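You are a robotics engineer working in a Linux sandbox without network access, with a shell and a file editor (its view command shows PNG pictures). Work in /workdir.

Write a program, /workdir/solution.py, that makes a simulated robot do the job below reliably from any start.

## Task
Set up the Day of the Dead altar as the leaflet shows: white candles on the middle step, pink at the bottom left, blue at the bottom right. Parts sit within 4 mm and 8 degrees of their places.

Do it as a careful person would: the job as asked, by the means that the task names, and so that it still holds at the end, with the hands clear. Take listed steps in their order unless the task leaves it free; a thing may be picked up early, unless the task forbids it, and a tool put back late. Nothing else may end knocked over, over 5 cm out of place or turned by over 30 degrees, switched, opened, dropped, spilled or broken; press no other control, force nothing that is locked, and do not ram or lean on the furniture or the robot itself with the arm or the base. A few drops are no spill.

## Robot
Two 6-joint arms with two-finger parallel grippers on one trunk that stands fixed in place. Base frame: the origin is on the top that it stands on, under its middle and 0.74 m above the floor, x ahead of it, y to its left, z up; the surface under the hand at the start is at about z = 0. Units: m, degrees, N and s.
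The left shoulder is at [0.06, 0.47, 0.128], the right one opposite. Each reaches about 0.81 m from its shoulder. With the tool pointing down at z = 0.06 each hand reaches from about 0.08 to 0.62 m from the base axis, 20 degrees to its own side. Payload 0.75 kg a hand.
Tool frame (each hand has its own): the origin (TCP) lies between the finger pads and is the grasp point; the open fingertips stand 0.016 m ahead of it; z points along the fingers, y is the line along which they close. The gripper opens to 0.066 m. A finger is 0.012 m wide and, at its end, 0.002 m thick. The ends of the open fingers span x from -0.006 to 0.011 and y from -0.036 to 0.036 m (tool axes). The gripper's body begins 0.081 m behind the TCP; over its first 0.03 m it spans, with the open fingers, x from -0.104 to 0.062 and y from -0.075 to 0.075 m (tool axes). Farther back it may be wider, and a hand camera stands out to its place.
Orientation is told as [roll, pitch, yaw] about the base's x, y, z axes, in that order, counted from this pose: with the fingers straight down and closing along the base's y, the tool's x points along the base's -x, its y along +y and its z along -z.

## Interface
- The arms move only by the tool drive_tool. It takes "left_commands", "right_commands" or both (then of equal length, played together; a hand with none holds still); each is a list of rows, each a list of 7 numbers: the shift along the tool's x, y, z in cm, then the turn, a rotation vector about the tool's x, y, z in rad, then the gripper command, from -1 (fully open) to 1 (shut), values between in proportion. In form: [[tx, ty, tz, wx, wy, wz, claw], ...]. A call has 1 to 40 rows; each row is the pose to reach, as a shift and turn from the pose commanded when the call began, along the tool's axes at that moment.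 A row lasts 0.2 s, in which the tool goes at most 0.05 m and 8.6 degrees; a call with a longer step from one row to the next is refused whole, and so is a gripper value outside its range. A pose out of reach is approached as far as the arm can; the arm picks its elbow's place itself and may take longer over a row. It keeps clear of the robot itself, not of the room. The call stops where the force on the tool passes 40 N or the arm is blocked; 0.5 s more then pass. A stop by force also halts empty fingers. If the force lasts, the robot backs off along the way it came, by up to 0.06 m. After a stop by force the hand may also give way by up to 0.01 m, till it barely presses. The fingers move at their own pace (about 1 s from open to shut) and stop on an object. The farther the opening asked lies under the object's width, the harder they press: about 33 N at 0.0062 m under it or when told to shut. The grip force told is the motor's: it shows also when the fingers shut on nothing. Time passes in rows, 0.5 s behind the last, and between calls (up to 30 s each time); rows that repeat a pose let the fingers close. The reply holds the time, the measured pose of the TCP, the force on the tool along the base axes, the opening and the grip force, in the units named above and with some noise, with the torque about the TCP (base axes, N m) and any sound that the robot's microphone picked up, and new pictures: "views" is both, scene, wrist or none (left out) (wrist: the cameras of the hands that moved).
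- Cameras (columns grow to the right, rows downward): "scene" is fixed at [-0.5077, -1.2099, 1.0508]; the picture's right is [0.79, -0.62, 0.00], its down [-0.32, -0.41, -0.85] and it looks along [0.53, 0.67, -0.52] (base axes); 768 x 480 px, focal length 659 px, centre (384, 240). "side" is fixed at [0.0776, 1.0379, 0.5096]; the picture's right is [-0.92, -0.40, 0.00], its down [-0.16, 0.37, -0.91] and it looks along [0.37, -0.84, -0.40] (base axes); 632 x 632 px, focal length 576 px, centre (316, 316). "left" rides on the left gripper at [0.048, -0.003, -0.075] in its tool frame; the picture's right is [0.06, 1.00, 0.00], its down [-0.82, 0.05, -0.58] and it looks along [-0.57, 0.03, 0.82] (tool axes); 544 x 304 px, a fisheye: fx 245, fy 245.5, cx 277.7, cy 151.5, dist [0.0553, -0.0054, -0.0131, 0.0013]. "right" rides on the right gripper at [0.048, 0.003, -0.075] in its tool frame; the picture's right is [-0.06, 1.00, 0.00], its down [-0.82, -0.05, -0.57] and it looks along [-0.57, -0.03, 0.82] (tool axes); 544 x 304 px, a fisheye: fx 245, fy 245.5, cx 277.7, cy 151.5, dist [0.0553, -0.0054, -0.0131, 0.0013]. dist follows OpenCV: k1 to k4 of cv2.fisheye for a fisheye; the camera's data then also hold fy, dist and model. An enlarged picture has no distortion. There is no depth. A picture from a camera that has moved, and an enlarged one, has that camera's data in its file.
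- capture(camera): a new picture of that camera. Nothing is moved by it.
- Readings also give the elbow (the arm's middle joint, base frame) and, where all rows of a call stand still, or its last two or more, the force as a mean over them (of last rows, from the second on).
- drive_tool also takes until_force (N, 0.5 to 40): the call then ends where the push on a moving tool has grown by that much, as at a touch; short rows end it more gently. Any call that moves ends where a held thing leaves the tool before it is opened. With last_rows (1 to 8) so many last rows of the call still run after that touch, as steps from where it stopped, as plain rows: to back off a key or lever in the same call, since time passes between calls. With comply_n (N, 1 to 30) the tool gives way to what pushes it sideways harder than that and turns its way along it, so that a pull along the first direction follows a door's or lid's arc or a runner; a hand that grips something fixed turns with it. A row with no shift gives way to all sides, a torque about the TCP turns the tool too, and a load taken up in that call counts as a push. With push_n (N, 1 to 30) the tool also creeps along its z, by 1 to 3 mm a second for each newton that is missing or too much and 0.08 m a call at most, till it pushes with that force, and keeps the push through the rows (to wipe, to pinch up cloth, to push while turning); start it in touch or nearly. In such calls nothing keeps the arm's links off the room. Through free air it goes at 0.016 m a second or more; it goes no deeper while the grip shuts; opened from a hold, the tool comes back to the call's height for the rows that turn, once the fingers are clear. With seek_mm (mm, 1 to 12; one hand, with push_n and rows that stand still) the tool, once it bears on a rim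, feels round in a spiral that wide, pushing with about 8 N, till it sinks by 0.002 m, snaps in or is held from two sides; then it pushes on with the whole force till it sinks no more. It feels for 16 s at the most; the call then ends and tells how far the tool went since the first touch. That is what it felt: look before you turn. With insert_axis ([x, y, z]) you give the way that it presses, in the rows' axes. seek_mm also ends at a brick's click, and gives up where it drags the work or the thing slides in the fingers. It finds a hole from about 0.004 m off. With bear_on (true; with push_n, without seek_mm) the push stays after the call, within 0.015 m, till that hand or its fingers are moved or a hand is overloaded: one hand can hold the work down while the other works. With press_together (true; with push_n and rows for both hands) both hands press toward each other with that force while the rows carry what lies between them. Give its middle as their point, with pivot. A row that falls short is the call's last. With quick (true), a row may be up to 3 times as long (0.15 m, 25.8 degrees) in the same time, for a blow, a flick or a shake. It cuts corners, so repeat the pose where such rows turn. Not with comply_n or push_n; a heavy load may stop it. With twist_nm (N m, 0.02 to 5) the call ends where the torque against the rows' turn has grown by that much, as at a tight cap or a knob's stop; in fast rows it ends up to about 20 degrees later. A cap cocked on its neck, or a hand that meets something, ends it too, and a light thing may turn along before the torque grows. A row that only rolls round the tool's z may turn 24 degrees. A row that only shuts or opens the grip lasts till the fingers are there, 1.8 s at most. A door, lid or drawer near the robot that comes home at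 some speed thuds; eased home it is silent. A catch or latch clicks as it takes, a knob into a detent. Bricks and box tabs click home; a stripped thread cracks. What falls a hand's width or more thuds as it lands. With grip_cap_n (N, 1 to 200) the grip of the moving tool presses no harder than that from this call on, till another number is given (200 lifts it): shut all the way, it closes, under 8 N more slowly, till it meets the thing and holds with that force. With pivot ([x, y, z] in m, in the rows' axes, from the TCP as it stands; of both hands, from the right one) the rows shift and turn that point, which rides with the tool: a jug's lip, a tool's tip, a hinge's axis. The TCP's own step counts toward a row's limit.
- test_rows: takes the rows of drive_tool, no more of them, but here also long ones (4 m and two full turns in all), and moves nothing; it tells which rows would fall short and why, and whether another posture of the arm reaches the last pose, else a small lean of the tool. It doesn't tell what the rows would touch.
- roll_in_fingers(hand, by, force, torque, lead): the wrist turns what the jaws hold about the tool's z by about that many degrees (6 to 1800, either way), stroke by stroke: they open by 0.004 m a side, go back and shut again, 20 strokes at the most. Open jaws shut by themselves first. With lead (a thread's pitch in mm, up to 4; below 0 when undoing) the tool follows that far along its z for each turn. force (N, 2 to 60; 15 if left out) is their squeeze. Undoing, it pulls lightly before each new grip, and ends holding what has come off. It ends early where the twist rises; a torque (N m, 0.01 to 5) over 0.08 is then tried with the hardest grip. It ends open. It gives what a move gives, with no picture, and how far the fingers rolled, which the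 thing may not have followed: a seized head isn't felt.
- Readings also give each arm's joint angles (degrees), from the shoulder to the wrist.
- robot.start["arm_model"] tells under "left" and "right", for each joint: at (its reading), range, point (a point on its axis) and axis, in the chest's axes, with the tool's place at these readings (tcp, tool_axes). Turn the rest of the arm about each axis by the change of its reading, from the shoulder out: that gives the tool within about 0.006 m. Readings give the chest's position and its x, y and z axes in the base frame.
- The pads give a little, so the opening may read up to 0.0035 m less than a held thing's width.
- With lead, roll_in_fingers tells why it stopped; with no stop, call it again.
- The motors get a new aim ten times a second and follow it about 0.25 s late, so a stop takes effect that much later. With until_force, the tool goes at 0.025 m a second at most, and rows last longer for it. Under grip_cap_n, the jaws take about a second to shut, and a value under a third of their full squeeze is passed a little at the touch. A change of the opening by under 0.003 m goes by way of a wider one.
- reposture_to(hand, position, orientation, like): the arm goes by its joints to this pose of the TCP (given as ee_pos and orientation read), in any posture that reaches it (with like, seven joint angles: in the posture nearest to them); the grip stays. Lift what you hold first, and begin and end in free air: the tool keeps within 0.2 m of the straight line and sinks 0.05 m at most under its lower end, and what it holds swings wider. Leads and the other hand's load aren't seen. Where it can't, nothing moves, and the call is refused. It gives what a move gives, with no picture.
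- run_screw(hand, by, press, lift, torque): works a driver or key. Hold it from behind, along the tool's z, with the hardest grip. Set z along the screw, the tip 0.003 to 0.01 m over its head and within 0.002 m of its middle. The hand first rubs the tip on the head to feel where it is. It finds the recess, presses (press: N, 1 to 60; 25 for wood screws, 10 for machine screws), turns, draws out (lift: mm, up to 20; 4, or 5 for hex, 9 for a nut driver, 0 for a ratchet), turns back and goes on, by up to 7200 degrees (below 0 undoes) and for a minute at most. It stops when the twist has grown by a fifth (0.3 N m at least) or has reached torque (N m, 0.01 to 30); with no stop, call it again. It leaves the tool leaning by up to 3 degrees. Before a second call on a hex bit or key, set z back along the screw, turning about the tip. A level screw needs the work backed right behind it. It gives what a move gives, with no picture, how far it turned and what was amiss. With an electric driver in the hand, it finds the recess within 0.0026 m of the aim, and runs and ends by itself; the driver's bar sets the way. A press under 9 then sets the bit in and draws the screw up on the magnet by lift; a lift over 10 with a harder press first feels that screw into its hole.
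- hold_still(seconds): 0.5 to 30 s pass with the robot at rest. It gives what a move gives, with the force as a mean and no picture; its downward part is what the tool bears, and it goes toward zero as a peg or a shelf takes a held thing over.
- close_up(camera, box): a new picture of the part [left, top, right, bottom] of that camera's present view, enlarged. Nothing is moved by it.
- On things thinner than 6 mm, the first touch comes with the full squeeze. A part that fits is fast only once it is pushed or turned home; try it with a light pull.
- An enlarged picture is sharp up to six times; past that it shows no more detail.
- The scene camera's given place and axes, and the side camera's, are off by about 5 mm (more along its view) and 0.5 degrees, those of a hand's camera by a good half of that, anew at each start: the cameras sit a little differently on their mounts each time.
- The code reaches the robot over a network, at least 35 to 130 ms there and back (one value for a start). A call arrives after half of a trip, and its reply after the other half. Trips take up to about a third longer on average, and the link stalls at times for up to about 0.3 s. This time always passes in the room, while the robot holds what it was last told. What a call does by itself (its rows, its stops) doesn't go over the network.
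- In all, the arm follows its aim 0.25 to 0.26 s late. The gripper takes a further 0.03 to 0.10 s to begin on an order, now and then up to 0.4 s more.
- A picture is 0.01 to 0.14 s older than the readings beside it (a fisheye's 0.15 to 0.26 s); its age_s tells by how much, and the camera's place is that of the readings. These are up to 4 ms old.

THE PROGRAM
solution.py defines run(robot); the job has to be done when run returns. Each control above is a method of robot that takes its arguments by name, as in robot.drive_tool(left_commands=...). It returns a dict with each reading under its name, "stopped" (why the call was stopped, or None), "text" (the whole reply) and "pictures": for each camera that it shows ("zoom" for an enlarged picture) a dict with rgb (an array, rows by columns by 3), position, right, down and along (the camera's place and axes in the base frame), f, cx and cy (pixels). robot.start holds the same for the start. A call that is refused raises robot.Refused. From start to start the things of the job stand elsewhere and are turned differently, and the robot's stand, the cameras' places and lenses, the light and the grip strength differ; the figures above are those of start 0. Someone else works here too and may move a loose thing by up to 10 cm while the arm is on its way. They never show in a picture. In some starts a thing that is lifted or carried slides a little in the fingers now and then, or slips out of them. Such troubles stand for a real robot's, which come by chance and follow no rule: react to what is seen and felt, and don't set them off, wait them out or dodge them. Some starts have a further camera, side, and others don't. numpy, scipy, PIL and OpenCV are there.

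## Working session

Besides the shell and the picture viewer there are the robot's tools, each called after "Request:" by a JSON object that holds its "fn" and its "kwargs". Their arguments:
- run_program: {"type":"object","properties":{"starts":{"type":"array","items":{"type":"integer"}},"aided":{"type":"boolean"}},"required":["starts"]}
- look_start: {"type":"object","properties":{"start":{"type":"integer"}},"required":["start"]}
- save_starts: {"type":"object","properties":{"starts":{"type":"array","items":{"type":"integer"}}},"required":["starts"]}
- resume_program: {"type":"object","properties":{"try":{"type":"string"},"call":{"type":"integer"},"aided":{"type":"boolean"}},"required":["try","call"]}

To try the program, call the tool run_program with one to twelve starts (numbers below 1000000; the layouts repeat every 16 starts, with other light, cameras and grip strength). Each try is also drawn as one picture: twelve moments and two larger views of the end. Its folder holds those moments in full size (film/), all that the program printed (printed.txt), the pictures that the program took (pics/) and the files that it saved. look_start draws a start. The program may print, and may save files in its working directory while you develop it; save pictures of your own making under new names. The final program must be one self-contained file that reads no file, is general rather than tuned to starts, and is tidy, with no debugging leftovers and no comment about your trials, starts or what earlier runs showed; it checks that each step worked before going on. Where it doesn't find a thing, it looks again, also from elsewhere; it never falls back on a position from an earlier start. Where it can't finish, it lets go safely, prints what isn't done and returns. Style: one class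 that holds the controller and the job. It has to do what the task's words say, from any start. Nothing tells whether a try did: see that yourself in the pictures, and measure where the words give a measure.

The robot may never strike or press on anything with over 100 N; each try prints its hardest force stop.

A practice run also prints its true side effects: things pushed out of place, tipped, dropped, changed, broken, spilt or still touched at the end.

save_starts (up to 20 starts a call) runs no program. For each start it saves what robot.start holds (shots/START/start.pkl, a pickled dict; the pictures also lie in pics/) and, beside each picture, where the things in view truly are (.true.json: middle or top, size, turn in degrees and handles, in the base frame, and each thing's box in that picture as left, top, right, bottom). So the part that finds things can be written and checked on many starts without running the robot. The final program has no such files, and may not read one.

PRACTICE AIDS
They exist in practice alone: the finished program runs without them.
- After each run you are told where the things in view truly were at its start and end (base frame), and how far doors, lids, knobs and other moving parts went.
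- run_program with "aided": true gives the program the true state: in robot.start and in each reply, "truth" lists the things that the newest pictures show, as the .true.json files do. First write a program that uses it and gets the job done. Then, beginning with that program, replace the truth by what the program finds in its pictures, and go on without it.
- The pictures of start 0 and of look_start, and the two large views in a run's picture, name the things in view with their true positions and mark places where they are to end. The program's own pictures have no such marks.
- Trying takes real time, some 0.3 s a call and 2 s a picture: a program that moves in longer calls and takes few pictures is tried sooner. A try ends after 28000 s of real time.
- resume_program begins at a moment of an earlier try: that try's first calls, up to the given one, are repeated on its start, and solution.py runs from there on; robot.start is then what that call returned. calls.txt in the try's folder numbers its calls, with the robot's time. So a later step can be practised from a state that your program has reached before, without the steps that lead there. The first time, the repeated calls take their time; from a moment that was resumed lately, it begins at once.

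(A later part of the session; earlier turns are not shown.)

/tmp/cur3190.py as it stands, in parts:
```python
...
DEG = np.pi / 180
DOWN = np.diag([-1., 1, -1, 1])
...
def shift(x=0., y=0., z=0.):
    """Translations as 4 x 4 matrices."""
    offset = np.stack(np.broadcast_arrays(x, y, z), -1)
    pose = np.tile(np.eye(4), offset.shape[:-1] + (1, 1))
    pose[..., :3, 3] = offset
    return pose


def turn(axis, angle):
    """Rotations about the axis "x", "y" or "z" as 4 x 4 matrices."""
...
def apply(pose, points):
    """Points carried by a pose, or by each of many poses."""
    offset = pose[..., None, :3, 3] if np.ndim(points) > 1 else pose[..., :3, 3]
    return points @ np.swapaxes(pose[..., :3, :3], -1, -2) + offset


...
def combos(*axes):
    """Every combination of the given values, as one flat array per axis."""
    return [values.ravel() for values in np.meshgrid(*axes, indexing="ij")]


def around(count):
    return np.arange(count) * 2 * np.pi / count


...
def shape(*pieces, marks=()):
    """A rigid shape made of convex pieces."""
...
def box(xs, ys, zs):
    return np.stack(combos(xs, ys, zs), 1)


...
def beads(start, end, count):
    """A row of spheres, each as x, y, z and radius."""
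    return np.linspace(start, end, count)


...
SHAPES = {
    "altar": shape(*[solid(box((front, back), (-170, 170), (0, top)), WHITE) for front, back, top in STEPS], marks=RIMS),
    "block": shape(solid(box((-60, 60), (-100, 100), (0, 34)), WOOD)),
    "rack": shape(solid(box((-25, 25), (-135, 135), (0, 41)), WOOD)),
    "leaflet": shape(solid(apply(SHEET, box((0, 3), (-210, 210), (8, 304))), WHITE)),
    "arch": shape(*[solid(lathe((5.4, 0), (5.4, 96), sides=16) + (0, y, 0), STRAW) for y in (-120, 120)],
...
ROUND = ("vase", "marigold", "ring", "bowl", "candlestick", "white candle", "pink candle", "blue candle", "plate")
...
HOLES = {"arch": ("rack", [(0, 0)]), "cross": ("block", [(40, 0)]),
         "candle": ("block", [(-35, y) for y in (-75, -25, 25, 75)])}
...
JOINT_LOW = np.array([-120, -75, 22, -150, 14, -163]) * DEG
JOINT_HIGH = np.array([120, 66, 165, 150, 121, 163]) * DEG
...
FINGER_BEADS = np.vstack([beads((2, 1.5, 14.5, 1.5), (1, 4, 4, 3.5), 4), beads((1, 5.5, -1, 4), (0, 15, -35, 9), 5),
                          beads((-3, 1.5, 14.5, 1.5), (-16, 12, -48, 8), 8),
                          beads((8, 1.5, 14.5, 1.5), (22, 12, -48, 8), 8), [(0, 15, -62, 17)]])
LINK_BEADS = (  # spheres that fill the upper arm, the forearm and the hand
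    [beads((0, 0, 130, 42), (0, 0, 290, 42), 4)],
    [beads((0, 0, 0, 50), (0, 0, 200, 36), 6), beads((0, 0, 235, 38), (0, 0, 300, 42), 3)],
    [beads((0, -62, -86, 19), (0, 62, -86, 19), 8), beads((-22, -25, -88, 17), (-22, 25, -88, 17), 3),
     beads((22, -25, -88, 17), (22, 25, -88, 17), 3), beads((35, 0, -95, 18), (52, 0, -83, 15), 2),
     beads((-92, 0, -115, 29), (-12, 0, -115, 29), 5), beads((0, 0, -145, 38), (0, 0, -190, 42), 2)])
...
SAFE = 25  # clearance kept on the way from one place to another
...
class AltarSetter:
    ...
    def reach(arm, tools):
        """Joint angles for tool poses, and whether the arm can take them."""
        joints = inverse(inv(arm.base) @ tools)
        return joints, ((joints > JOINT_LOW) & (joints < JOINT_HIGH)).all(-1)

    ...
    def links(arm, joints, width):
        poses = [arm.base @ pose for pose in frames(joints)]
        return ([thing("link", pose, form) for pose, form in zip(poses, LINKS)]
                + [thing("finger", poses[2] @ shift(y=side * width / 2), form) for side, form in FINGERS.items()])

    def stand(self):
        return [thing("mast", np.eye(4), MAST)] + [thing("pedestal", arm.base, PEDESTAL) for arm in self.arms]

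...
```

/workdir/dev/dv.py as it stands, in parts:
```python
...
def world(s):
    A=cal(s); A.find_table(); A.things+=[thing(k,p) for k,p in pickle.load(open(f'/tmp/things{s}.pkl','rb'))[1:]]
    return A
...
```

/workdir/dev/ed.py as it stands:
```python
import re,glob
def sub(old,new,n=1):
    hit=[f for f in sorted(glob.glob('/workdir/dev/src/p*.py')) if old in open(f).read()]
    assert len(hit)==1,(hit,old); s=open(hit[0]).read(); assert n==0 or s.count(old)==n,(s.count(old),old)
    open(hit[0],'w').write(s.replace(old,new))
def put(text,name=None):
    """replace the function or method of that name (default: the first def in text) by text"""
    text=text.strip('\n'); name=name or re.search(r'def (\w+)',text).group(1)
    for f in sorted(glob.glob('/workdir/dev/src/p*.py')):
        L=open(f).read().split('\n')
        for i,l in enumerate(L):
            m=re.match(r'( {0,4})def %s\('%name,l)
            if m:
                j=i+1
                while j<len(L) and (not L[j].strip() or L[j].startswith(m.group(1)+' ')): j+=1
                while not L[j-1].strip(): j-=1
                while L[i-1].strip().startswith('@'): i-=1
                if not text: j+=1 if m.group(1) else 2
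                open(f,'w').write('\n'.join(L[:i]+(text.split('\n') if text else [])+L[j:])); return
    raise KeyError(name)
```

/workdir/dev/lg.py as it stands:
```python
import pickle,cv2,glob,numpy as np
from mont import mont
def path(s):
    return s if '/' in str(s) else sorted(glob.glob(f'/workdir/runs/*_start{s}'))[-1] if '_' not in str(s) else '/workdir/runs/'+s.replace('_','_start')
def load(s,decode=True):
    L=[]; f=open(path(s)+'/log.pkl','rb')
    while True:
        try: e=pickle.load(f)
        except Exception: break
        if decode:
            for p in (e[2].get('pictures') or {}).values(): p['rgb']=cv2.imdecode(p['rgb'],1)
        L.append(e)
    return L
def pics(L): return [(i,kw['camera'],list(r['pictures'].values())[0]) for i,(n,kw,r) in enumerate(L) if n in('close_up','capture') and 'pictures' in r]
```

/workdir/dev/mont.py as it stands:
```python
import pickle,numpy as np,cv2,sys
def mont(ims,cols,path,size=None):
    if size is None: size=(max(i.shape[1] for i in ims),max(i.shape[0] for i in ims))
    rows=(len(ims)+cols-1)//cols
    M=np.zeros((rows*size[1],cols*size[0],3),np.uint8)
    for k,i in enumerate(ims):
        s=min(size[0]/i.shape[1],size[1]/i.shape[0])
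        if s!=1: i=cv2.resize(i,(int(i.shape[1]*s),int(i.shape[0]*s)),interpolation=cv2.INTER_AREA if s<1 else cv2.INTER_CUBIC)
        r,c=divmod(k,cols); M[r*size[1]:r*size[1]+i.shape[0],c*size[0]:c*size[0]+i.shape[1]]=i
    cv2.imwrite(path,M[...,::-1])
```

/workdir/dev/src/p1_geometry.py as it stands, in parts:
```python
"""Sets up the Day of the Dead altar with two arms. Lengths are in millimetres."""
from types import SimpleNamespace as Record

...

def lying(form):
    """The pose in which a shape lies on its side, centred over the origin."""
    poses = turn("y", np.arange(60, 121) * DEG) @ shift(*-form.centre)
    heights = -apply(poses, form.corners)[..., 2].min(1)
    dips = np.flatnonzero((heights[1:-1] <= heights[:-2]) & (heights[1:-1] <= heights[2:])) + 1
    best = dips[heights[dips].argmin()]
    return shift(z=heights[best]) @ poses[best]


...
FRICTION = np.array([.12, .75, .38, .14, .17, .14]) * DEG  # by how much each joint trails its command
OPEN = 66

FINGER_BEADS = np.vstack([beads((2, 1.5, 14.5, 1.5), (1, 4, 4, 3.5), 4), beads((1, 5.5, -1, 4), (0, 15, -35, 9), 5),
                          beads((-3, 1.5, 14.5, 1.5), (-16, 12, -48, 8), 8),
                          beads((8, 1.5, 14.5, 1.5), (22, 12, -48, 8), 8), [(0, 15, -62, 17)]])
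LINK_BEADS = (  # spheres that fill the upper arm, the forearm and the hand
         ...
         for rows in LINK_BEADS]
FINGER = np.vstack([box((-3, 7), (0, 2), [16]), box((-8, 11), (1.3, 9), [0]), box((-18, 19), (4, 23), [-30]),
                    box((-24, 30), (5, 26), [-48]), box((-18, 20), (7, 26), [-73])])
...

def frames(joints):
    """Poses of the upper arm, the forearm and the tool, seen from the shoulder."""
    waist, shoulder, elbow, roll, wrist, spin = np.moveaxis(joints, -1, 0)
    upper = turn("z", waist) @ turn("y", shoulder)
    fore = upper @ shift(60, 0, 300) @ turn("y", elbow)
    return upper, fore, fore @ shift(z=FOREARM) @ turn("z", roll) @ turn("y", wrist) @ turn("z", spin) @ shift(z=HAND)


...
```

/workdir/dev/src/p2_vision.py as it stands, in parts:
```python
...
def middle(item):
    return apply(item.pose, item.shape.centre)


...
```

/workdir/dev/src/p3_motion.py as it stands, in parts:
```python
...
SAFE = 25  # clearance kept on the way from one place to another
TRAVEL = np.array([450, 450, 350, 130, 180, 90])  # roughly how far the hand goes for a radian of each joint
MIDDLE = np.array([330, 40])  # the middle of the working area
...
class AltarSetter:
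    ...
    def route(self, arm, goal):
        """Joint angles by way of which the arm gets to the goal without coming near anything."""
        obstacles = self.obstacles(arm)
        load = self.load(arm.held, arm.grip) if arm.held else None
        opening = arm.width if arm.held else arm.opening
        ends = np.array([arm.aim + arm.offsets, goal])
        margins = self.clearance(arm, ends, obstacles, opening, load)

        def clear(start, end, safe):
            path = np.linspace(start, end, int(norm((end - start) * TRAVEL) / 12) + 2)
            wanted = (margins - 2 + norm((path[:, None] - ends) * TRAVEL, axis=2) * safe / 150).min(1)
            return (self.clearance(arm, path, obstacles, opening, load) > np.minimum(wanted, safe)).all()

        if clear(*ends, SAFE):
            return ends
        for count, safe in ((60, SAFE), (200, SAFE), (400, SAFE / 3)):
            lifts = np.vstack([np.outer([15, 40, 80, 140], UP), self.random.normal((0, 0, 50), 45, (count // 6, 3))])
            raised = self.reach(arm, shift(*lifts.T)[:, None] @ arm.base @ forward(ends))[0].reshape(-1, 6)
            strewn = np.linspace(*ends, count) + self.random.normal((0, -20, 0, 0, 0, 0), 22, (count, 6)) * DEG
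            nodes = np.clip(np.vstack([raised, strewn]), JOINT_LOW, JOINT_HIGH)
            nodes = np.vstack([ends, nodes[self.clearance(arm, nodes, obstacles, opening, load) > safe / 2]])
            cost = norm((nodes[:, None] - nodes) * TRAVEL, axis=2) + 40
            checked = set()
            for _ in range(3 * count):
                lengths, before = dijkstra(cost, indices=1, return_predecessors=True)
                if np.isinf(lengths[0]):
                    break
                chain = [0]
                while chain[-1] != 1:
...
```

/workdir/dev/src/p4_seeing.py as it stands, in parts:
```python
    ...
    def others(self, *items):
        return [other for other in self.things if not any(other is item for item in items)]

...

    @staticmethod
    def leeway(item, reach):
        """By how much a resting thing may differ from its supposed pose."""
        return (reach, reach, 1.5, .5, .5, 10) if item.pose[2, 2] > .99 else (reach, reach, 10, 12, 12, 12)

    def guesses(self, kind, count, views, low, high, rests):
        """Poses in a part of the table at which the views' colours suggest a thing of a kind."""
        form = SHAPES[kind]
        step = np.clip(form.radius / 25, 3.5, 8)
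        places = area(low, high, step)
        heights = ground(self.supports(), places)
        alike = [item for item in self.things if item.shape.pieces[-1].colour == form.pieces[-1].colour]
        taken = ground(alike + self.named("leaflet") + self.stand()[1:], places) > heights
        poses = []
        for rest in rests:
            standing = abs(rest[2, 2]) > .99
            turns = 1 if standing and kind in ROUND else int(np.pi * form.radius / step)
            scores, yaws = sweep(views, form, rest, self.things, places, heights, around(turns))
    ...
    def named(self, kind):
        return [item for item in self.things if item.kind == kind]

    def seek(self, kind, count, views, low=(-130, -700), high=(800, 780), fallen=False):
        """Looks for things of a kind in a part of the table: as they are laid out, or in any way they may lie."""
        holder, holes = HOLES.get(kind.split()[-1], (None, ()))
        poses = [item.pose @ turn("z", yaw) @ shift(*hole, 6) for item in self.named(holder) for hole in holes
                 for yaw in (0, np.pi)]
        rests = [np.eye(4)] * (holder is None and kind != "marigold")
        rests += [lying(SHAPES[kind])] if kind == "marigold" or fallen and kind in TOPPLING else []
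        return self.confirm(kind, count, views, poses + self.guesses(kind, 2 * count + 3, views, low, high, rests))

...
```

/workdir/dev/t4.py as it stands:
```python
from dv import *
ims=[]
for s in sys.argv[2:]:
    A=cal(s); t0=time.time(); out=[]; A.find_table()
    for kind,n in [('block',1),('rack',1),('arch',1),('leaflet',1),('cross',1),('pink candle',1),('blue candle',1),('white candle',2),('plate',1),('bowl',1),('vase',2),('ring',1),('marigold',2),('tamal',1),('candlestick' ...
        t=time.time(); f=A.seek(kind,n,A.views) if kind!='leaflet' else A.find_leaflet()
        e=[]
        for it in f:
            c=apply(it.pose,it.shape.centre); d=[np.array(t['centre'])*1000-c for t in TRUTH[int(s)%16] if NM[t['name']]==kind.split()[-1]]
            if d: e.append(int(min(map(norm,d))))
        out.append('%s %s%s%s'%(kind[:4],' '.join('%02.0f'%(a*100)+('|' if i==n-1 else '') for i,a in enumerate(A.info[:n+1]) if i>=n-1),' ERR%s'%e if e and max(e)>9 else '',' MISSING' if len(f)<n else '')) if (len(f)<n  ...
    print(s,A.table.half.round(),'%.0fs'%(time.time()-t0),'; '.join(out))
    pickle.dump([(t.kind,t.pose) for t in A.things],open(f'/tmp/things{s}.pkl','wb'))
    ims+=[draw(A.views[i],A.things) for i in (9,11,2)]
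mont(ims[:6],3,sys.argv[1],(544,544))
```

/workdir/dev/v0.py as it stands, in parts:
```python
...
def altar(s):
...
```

View /tmp/a.png

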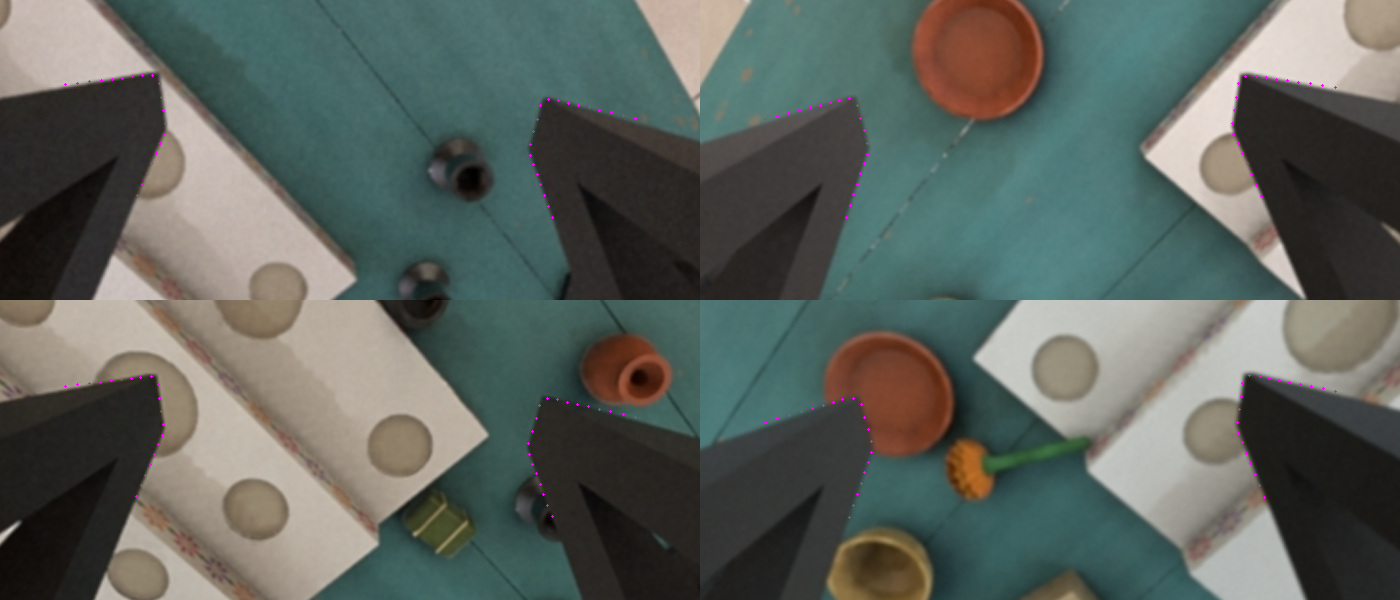

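```bash
cd /workdir/dev; python - <<'E'
from ed import *
sub('''box((-3, 7), (0, 2), [16]), box((-8, 11), (1.3, 9), [0])''','''box((-2, 8), (0, 2), [16]), box((-7, 12), (1.3, 9), [0])''')
sub('''beads((2, 1.5, 14.5, 1.5), (1, 4, 4, 3.5), 4), beads((1, 5.5, -1, 4), (0, 15, -35, 9), 5),
                          beads((-3, 1.5, 14.5, 1.5), (-16, 12, -48, 8), 8),
                          beads((8, 1.5, 14.5, 1.5), (22, 12, -48, 8), 8)''','''beads((3, 1.5, 14.5, 1.5), (2, 4, 4, 3.5), 4), beads((2, 5.5, -1, 4), (0, 15, -35, 9), 5),
                          beads((-1, 1.5, 14.5, 1.5), (-16, 12, -48, 8), 8),
                          beads((7, 1.5, 14.5, 1.5), (22, 12, -48, 8), 8)''')
sub('''

def lying(form):''','''
LEAFLET = (  # each step's part, the earlier step that it rests on, its place there, and how deep it goes in
    ("arch", None, (260, 0, 70), 24), ("cross", None, (230, 0, 70), 24),
    ("vase", None, (222, 70, 91), 3), ("vase", None, (222, -70, 91), 3),
    ("marigold", 2, (0, 0, 4), 54), ("marigold", 3, (0, 0, 4), 54),
    ("ring", None, (145, 0, 59), 3), ("bowl", 6, (0, 0, 5), 10),
    ("candlestick", None, (145, 95, 59), 3), ("candlestick", None, (145, -95, 59), 3),
    ("candlestick", None, (50, 135, 27), 3), ("candlestick", None, (50, -135, 27), 3),
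    ("white candle", 8, (0, 0, 22), 22), ("white candle", 9, (0, 0, 22), 22),
    ("pink candle", 10, (0, 0, 22), 22), ("blue candle", 11, (0, 0, 22), 22),
    ("plate", None, (50, 0, 27), 3), ("tamal", 16, (0, 0, 8), 14))
GRASPS = {  # the point between the pads, the jaws' yaw and slants there, the width, the depth of the bite, a handicap
    "arch": [((0, 0, 216), 90, (-45, -30, -15, 0, 15, 30, 45), 11, 13, 0)],
    "cross": [((0, 0, z), 90, [0], 12, 11, handicap) for z, handicap in ((142, 0), (119, 0), (85, 1))]
    + [((0, 0, z), 0, [0], 16, 10, 1) for z in (143, 85)],
    "vase": [((0, 0, 25), 0, [0], 44, 8, 0), ((0, 0, 50), 0, [0], 29, 8, 2)],
    "marigold": [((0, 0, z), 0, [0], 9, 8, (66 - z) / 5) for z in (66, 58, 50, 42)],
    "ring": [((0, 26.5, 8), 0, (-30, -15, 0, 15, 30), 12, 5, 0)],
    "bowl": [((0, 37, 36), 0, [-7], 6, 7, 0)],
    "candlestick": [((0, 0, 33), 0, [0], 30, 8, 0)],
    "candle": [((0, 0, z), 0, [0], 18, 9, 0) for z in (72, 58, 44)],
    "plate": [((0, 38.5, 17.5), 0, (-49, -40), 4, 6, 0)],
    "tamal": [((0, 0, 12), 90, [0], 34, 6, 0)]}


def family(kind):
    return kind.split()[-1]


def symmetries(kind):
    return turn("z", around(24 if kind in ROUND else 2))


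def lying(form):''')
sub('HOLES.get(kind.split()[-1]','HOLES.get(family(kind)')
sub('''

def frames(joints):''','''

def hand_beads(opening):
    fingers = FINGER_BEADS + (0, opening / 2, 0, 0)
    return np.vstack([*LINK_BEADS[2], fingers, fingers * (1, -1, 1, 1)])


def frames(joints):''')
put('''
    def clearance(self, arm, joints, obstacles, hand, floor=0, limit=SAFE + 5, tips=1):
        """The least distance from the arm, with the spheres of its hand, to anything else, up to a limit.

        Gaps at the fingertips and the load count so many times as tips says.
        """
        groups = [np.vstack(rows) for rows in LINK_BEADS[:2]] + [hand]
        upper, fore, tool = [apply(arm.base @ pose, group[:, :3]) for pose, group in zip(frames(joints), groups)]
        centres, radii = np.concatenate([upper, fore, tool], 1), np.vstack(groups)[:, 3]
        gaps = centres[..., 2].copy()
        gaps[:, len(groups[0]):] -= floor
        for chosen in (radii < 5, (radii >= 5) & (radii < 20), radii >= 20):
            nearest = obstacles.query(centres[:, chosen], distance_upper_bound=radii[chosen].max() + limit)[0]
            gaps[:, chosen] = np.minimum(gaps[:, chosen], nearest)
        own = norm(tool[:, ::2, None] - upper[:, None], axis=-1).min(2) - hand[::2, 3] - radii[0]
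        return np.minimum(((gaps - radii) * np.where(radii < 5, tips, 1)).min(1), np.minimum(own.min(1), limit))
''')
put('''
    @staticmethod
    def load(part, grip):
        """A few well spread points of a part, as small spheres in the tool's frame."""
        points = np.vstack([part.shape.corners, part.shape.skin[::5]])
        chosen, gaps = [], np.full(len(points), np.inf)
        for _ in range(50):
            chosen.append(points[gaps.argmax()])
            gaps = np.minimum(gaps, norm(points - chosen[-1], axis=1))
        return np.insert(apply(grip, np.array(chosen)), 3, 1, 1)

    def hand(self, arm):
        """Spheres that fill a hand and what it holds."""
        if arm.held:
            return np.vstack([hand_beads(arm.width), self.load(arm.held, arm.grip)])
        return hand_beads(arm.opening)
''')
sub('''        obstacles = self.obstacles(arm)
        load = self.load(arm.held, arm.grip) if arm.held else None
        opening = arm.width if arm.held else arm.opening
        ends = np.array([arm.aim + arm.offsets, goal])
        margins = self.clearance(arm, ends, obstacles, opening, load)
''','''        room = self.obstacles(arm), self.hand(arm), self.floor
        ends = np.array([arm.aim + arm.offsets, goal])
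        margins = self.clearance(arm, ends, *room)
''')
sub('self.clearance(arm, path, obstacles, opening, load)','self.clearance(arm, path, *room)')
sub('self.clearance(arm, nodes, obstacles, opening, load)','self.clearance(arm, nodes, *room)')
put('''
    def obstacles(self, arm=None, ignored=()):
        """The skins of the things, and for an arm also of the other arm, ready for distance queries."""
        body = self.stand()
        if arm:
            other, ignored = self.other(arm), (arm.held, *ignored)
            body += self.links(other, self.joints(other), other.width)
        skins = [apply(item.pose, item.shape.skin) for item in self.others(*ignored)]
        return cKDTree(np.vstack(skins + [apply(item.pose, item.shape.skin[::4]) for item in body]), balanced_tree=False)
''')
E
cat > src/p5_planning.py <<'E'

    # -------------------------------------------------------------- planning

    @staticmethod
    @cache
    def grasps(kind):
        """The ways in which a hand can hold a part, in groups of one width: tool poses in the part's frame."""
        groups, skin = [], cKDTree(SHAPES[kind].skin)
        for point, yaw, slants, width, bite, handicap in GRASPS[family(kind)]:
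            slant, tilt, flip = combos(slants, range(-100, 101, 10), (0, 180) if point[1] else [0])
            tools = (shift(*point) @ turn("z", yaw * DEG) @ turn("x", slant * DEG) @ turn("y", tilt * DEG)
                     @ turn("z", flip * DEG) @ DOWN @ shift(-PADS[0], 0, bite - 16))
            opening = min(width + 16, 58)
            hand = hand_beads(opening)
            tools = tools[(skin.query(apply(tools, hand[:, :3]))[0] - hand[:, 3]).min(1) > 1.5]
            cost = handicap + 4 * np.arccos(-tools[:, 2, 2].clip(-1, 1)) ** 2
            groups.append(Record(tools=tools, cost=cost, width=width, opening=opening, height=point[2]))
        return groups

    def ease(self, arm, tools, obstacles, opening, rise):
        """How well an arm can take hold or let go at tool poses, back off from them and rise over them; -inf if not."""
        flat = tools.reshape(-1, 4, 4)
        joints, able = self.reach(arm, np.stack([flat, flat @ shift(z=-BACK), shift(z=rise / 2) @ flat,
                                                 shift(z=rise) @ flat, flat @ shift(z=-BACK / 2)]))
        spare = np.minimum(joints - JOINT_LOW, JOINT_HIGH - joints).min((0, 2)) / DEG
        room = np.where(spare > 4, ROOMY, 0.)
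        for stage in joints:
            room[room > 2] = np.minimum(room[room > 2], self.clearance(
                arm, stage[room > 2], obstacles, hand_beads(opening), limit=ROOMY, tips=3))
        score = -60 / np.maximum(room, 1) - 40 / np.clip(spare, 1, 30) - joints[0, :, 3] ** 2 - joints[0, :, 5] ** 2 / 4
        return np.where(room > 2, score, -np.inf).reshape(tools.shape[:-2])

    def rise(self, part):
        """How far a part has to be lifted to come free."""
        return 60 if family(part.kind) in HOLES else 35

    def transfer(self, part, goal, depth):
        """The best arm, grasp and tool poses for taking a part from where it is to a goal."""
        obstacles, best = self.obstacles(ignored=[part]), Record(score=-np.inf)
        for group in self.grasps(part.kind):
            tools = symmetries(part.kind)[:, None] @ group.tools
            drop = max(0, depth + 14 - group.height) if part.kind == "marigold" else 0
            picks, places = part.pose @ tools, shift(z=drop) @ goal @ tools
            for arm in self.arms:
                leave = self.ease(arm, places, obstacles, group.opening, depth - drop + 20)
                usable = np.flatnonzero(leave.max(0) - group.cost - drop / 5 > best.score)
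                if len(usable):
                    take = self.ease(arm, picks[:, usable], obstacles, group.opening, self.rise(part))
                    scores = take.max(0) + (leave.max(0) - group.cost)[usable]
                    if scores.max() > best.score:
                        index = usable[scores.argmax()]
                        best = Record(score=scores.max(), arm=arm, group=group, drop=drop,
                                      pick=picks[take[:, scores.argmax()].argmax(), index],
                                      place=places[leave[:, index].argmax(), index])
        return best
E
python - <<'E'
from ed import *
sub('from types import','from functools import cache\nfrom types import')
sub('OPEN = 66\n','OPEN = 66\nPADS = np.array([2.7, 0, 8])  # where the fingers hold a thing, in the tool\'s frame\n')
sub('TRAVEL = np','ROOMY = 16  # clearance that is ample while taking hold or letting go\nBACK = 45  # how far the hand backs off along its fingers\nTRAVEL = np')
E
cat > t6.py <<'E'
from dv import *
for s in sys.argv[1:]:
    A=world(s); t=time.time(); out=[]; done=[]
    for kind,par,pos,depth in LEAFLET:
        goal=(A.altar.pose if par is None else done[par])@shift(*pos); done.append(goal)
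        P=[p for p in A.named(kind) if not p.placed]
        if not P: out.append(kind[:4]+' MISSING'); continue
        pl=[A.transfer(p,goal,depth) for p in P]; i=np.argmax([p.score for p in pl]); b=pl[i]
        out.append('%s %s'%(kind[:3],'%s%.0f/%.0f'%(b.arm.name[0].upper(),-b.score,np.arccos(-b.place[2,2])/DEG) if b.score>-999 else 'NONE@%d,%d'%tuple(middle(P[i])[:2])))
        P[i].pose=goal; P[i].placed=True
    print(s,'%.0fs'%(time.time()-t),' '.join(out))
E
(python t4.py /tmp/a.png 16 17 18 19 20 21 22 23; python t6.py 16 17 18 19 20 21 22 23) > /tmp/o1 2>&1 &
(python t4.py /tmp/b.png 24 25 26 27 28 29 30 31; python t6.py 24 25 26 27 28 29 30 31) > /tmp/o2 2>&1; wait; cat /tmp/o1 /tmp/o2
```

```text
16 [656. 428.] 16s 
17 [500. 680.] 16s arch 50| 50; leaf 43| 40; cand 53| 19
18 [672. 424.] 18s 
19 [428. 666.] 20s rack 48| 41
20 [424. 656.] 18s 
21 [680. 428.] 18s 
22 [677. 441.] 18s 
23 [656. 428.] 18s 
16 18s arc L14/41 cro NONE@461,-270 vas L14/40 vas L15/40 mar R28/70 mar NONE@665,-41 rin L39/30 bow R12/21 can L10/10 can L12/20 can L10/10 can L12/10 whi R16/50 whi R11/10 pin R16/50 blu R10/0 pla R19/41 tam L24/0
17 21s arc L13/36 cro R16/40 vas L14/40 vas R16/40 mar R22/70 mar R22/70 rin L26/0 bow R11/12 can L11/10 can L12/20 can L11/20 can L13/20 whi R13/30 whi R10/0 pin R13/30 blu R10/0 pla L20/40 tam L22/20
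18 19s arc L14/41 cro R27/80 vas L14/40 vas L15/40 mar R29/70 mar R21/50 rin NONE@601,0 bow R11/21 can L11/10 can L11/10 can L10/10 can L12/20 whi L14/40 whi R10/10 pin R16/50 blu R10/0 pla R18/40 tam NONE@437,293
19 17s arc L13/31 cro NONE@448,-180 vas L15/30 vas L22/40 mar R40/90 mar R17/60 rin L38/20 bow L11/21 can L10/10 can L11/10 can L10/0 can L12/20 whi L13/30 whi R11/20 pin R20/60 blu R10/0 pla L24/48 tam L21/20
20 17s arc L13/36 cro NONE@496,-208 vas L15/40 vas L14/40 mar NONE@447,-95 mar R16/50 rin L23/30 bow R13/31 can L10/10 can L10/10 can L10/0 can L11/10 whi L15/40 whi R11/20 pin R20/60 blu R10/0 pla R18/40 tam NONE@564,135
21 15s arc L12/31 cro NONE@576,-122 vas L14/30 vas L14/30 mar L22/60 mar R16/50 rin L23/20 bow R13/31 can L10/10 can L11/10 can L11/20 can L17/10 whi R21/60 whi R12/30 pin R20/60 blu R11/20 pla R18/41 tam L20/20
22 20s arc L13/31 cro NONE@445,-208 vas L14/30 vas L14/40 mar R41/90 mar NONE@580,34 rin L34/10 bow R13/31 can L11/10 can L11/10 can L10/10 can NONE@496,124 whi L14/40 whi R11/20 pin R20/60 blu R10/0 pla R18/40 tam L24/0
23 17s arc L17/57 cro R16/40 vas L14/40 vas L21/60 mar R18/60 mar R36/100 rin NONE@643,-75 bow R10/7 can L10/10 can L16/30 can L10/10 can L15/40 whi R12/30 whi R10/0 pin R12/20 blu R10/0 pla R19/40 tam L18/20
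24 [424. 656.] 15s rack 50| 46; ring 49|
25 [427. 663.] 16s 
26 [425. 655.] 17s 
27 [426. 659.] 19s 
28 [656. 424.] 19s 
29 [428. 656.] 18s 
30 [656. 428.] 17s arch 53| 52
31 [424. 660.] 18s 
24 18s arc L12/18 cro NONE@326,-226 vas L14/40 vas L15/30 mar R26/70 mar R25/80 rin L25/20 bow R12/12 can L11/10 can L11/20 can L11/20 can L13/20 whi L12/30 whi R10/10 pin R18/50 blu R10/0 pla NONE@88,-131 tam L20/20
25 19s arc L14/41 cro R32/80 vas L15/40 vas L16/40 mar R34/80 mar R40/90 rin L25/30 bow R12/21 can L11/10 can L12/10 can L10/10 can L12/20 whi R16/50 whi R11/10 pin R16/50 blu R10/0 pla R18/40 tam L19/20
26 19s arc L17/57 cro R17/40 vas L14/40 vas R16/30 mar R18/60 mar R32/60 rin NONE@592,-50 bow R11/7 can L10/10 can R14/30 can L10/0 can L14/30 whi R12/30 whi R10/0 pin R12/20 blu R10/0 pla R18/40 tam L18/20
27 18s arc L14/41 cro R29/80 vas L14/40 vas L16/40 mar R24/70 mar R20/60 rin L25/30 bow R12/21 can L10/10 can L12/20 can L10/0 can L12/20 whi R16/50 whi R11/10 pin R16/50 blu R10/0 pla R17/40 tam NONE@602,-3
28 20s arc L16/48 cro R21/50 vas L14/40 vas L21/50 mar R20/60 mar R27/90 rin R47/30 bow R10/12 can L10/10 can R11/10 can L10/0 can L13/20 whi R14/40 whi R10/10 pin R14/30 blu R10/0 pla R18/40 tam L20/20
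29 15s arc L13/36 cro NONE@409,-152 vas L15/40 vas L14/40 mar NONE@619,-59 mar R17/60 rin L24/30 bow L10/7 can L10/10 can L11/10 can L11/10 can L22/30 whi L11/20 whi R12/20 pin R22/60 blu R10/0 pla R35/54 tam L20/20
30 21s arc L14/41 cro R21/50 vas L14/40 vas L18/40 mar R19/60 mar R24/80 rin R39/30 bow R11/7 can L10/10 can L12/20 can L10/10 can L13/20 whi R13/30 whi R10/0 pin R13/30 blu R10/0 pla R18/40 tam L28/20
31 15s arc L14/41 cro R29/80 vas L14/40 vas L19/40 mar L19/60 mar R20/70 rin L26/30 bow R12/21 can L10/10 can L11/20 can L10/0 can L22/50 whi R16/50 whi R11/10 pin R16/50 blu R10/0 pla R18/40 tam L18/20
```

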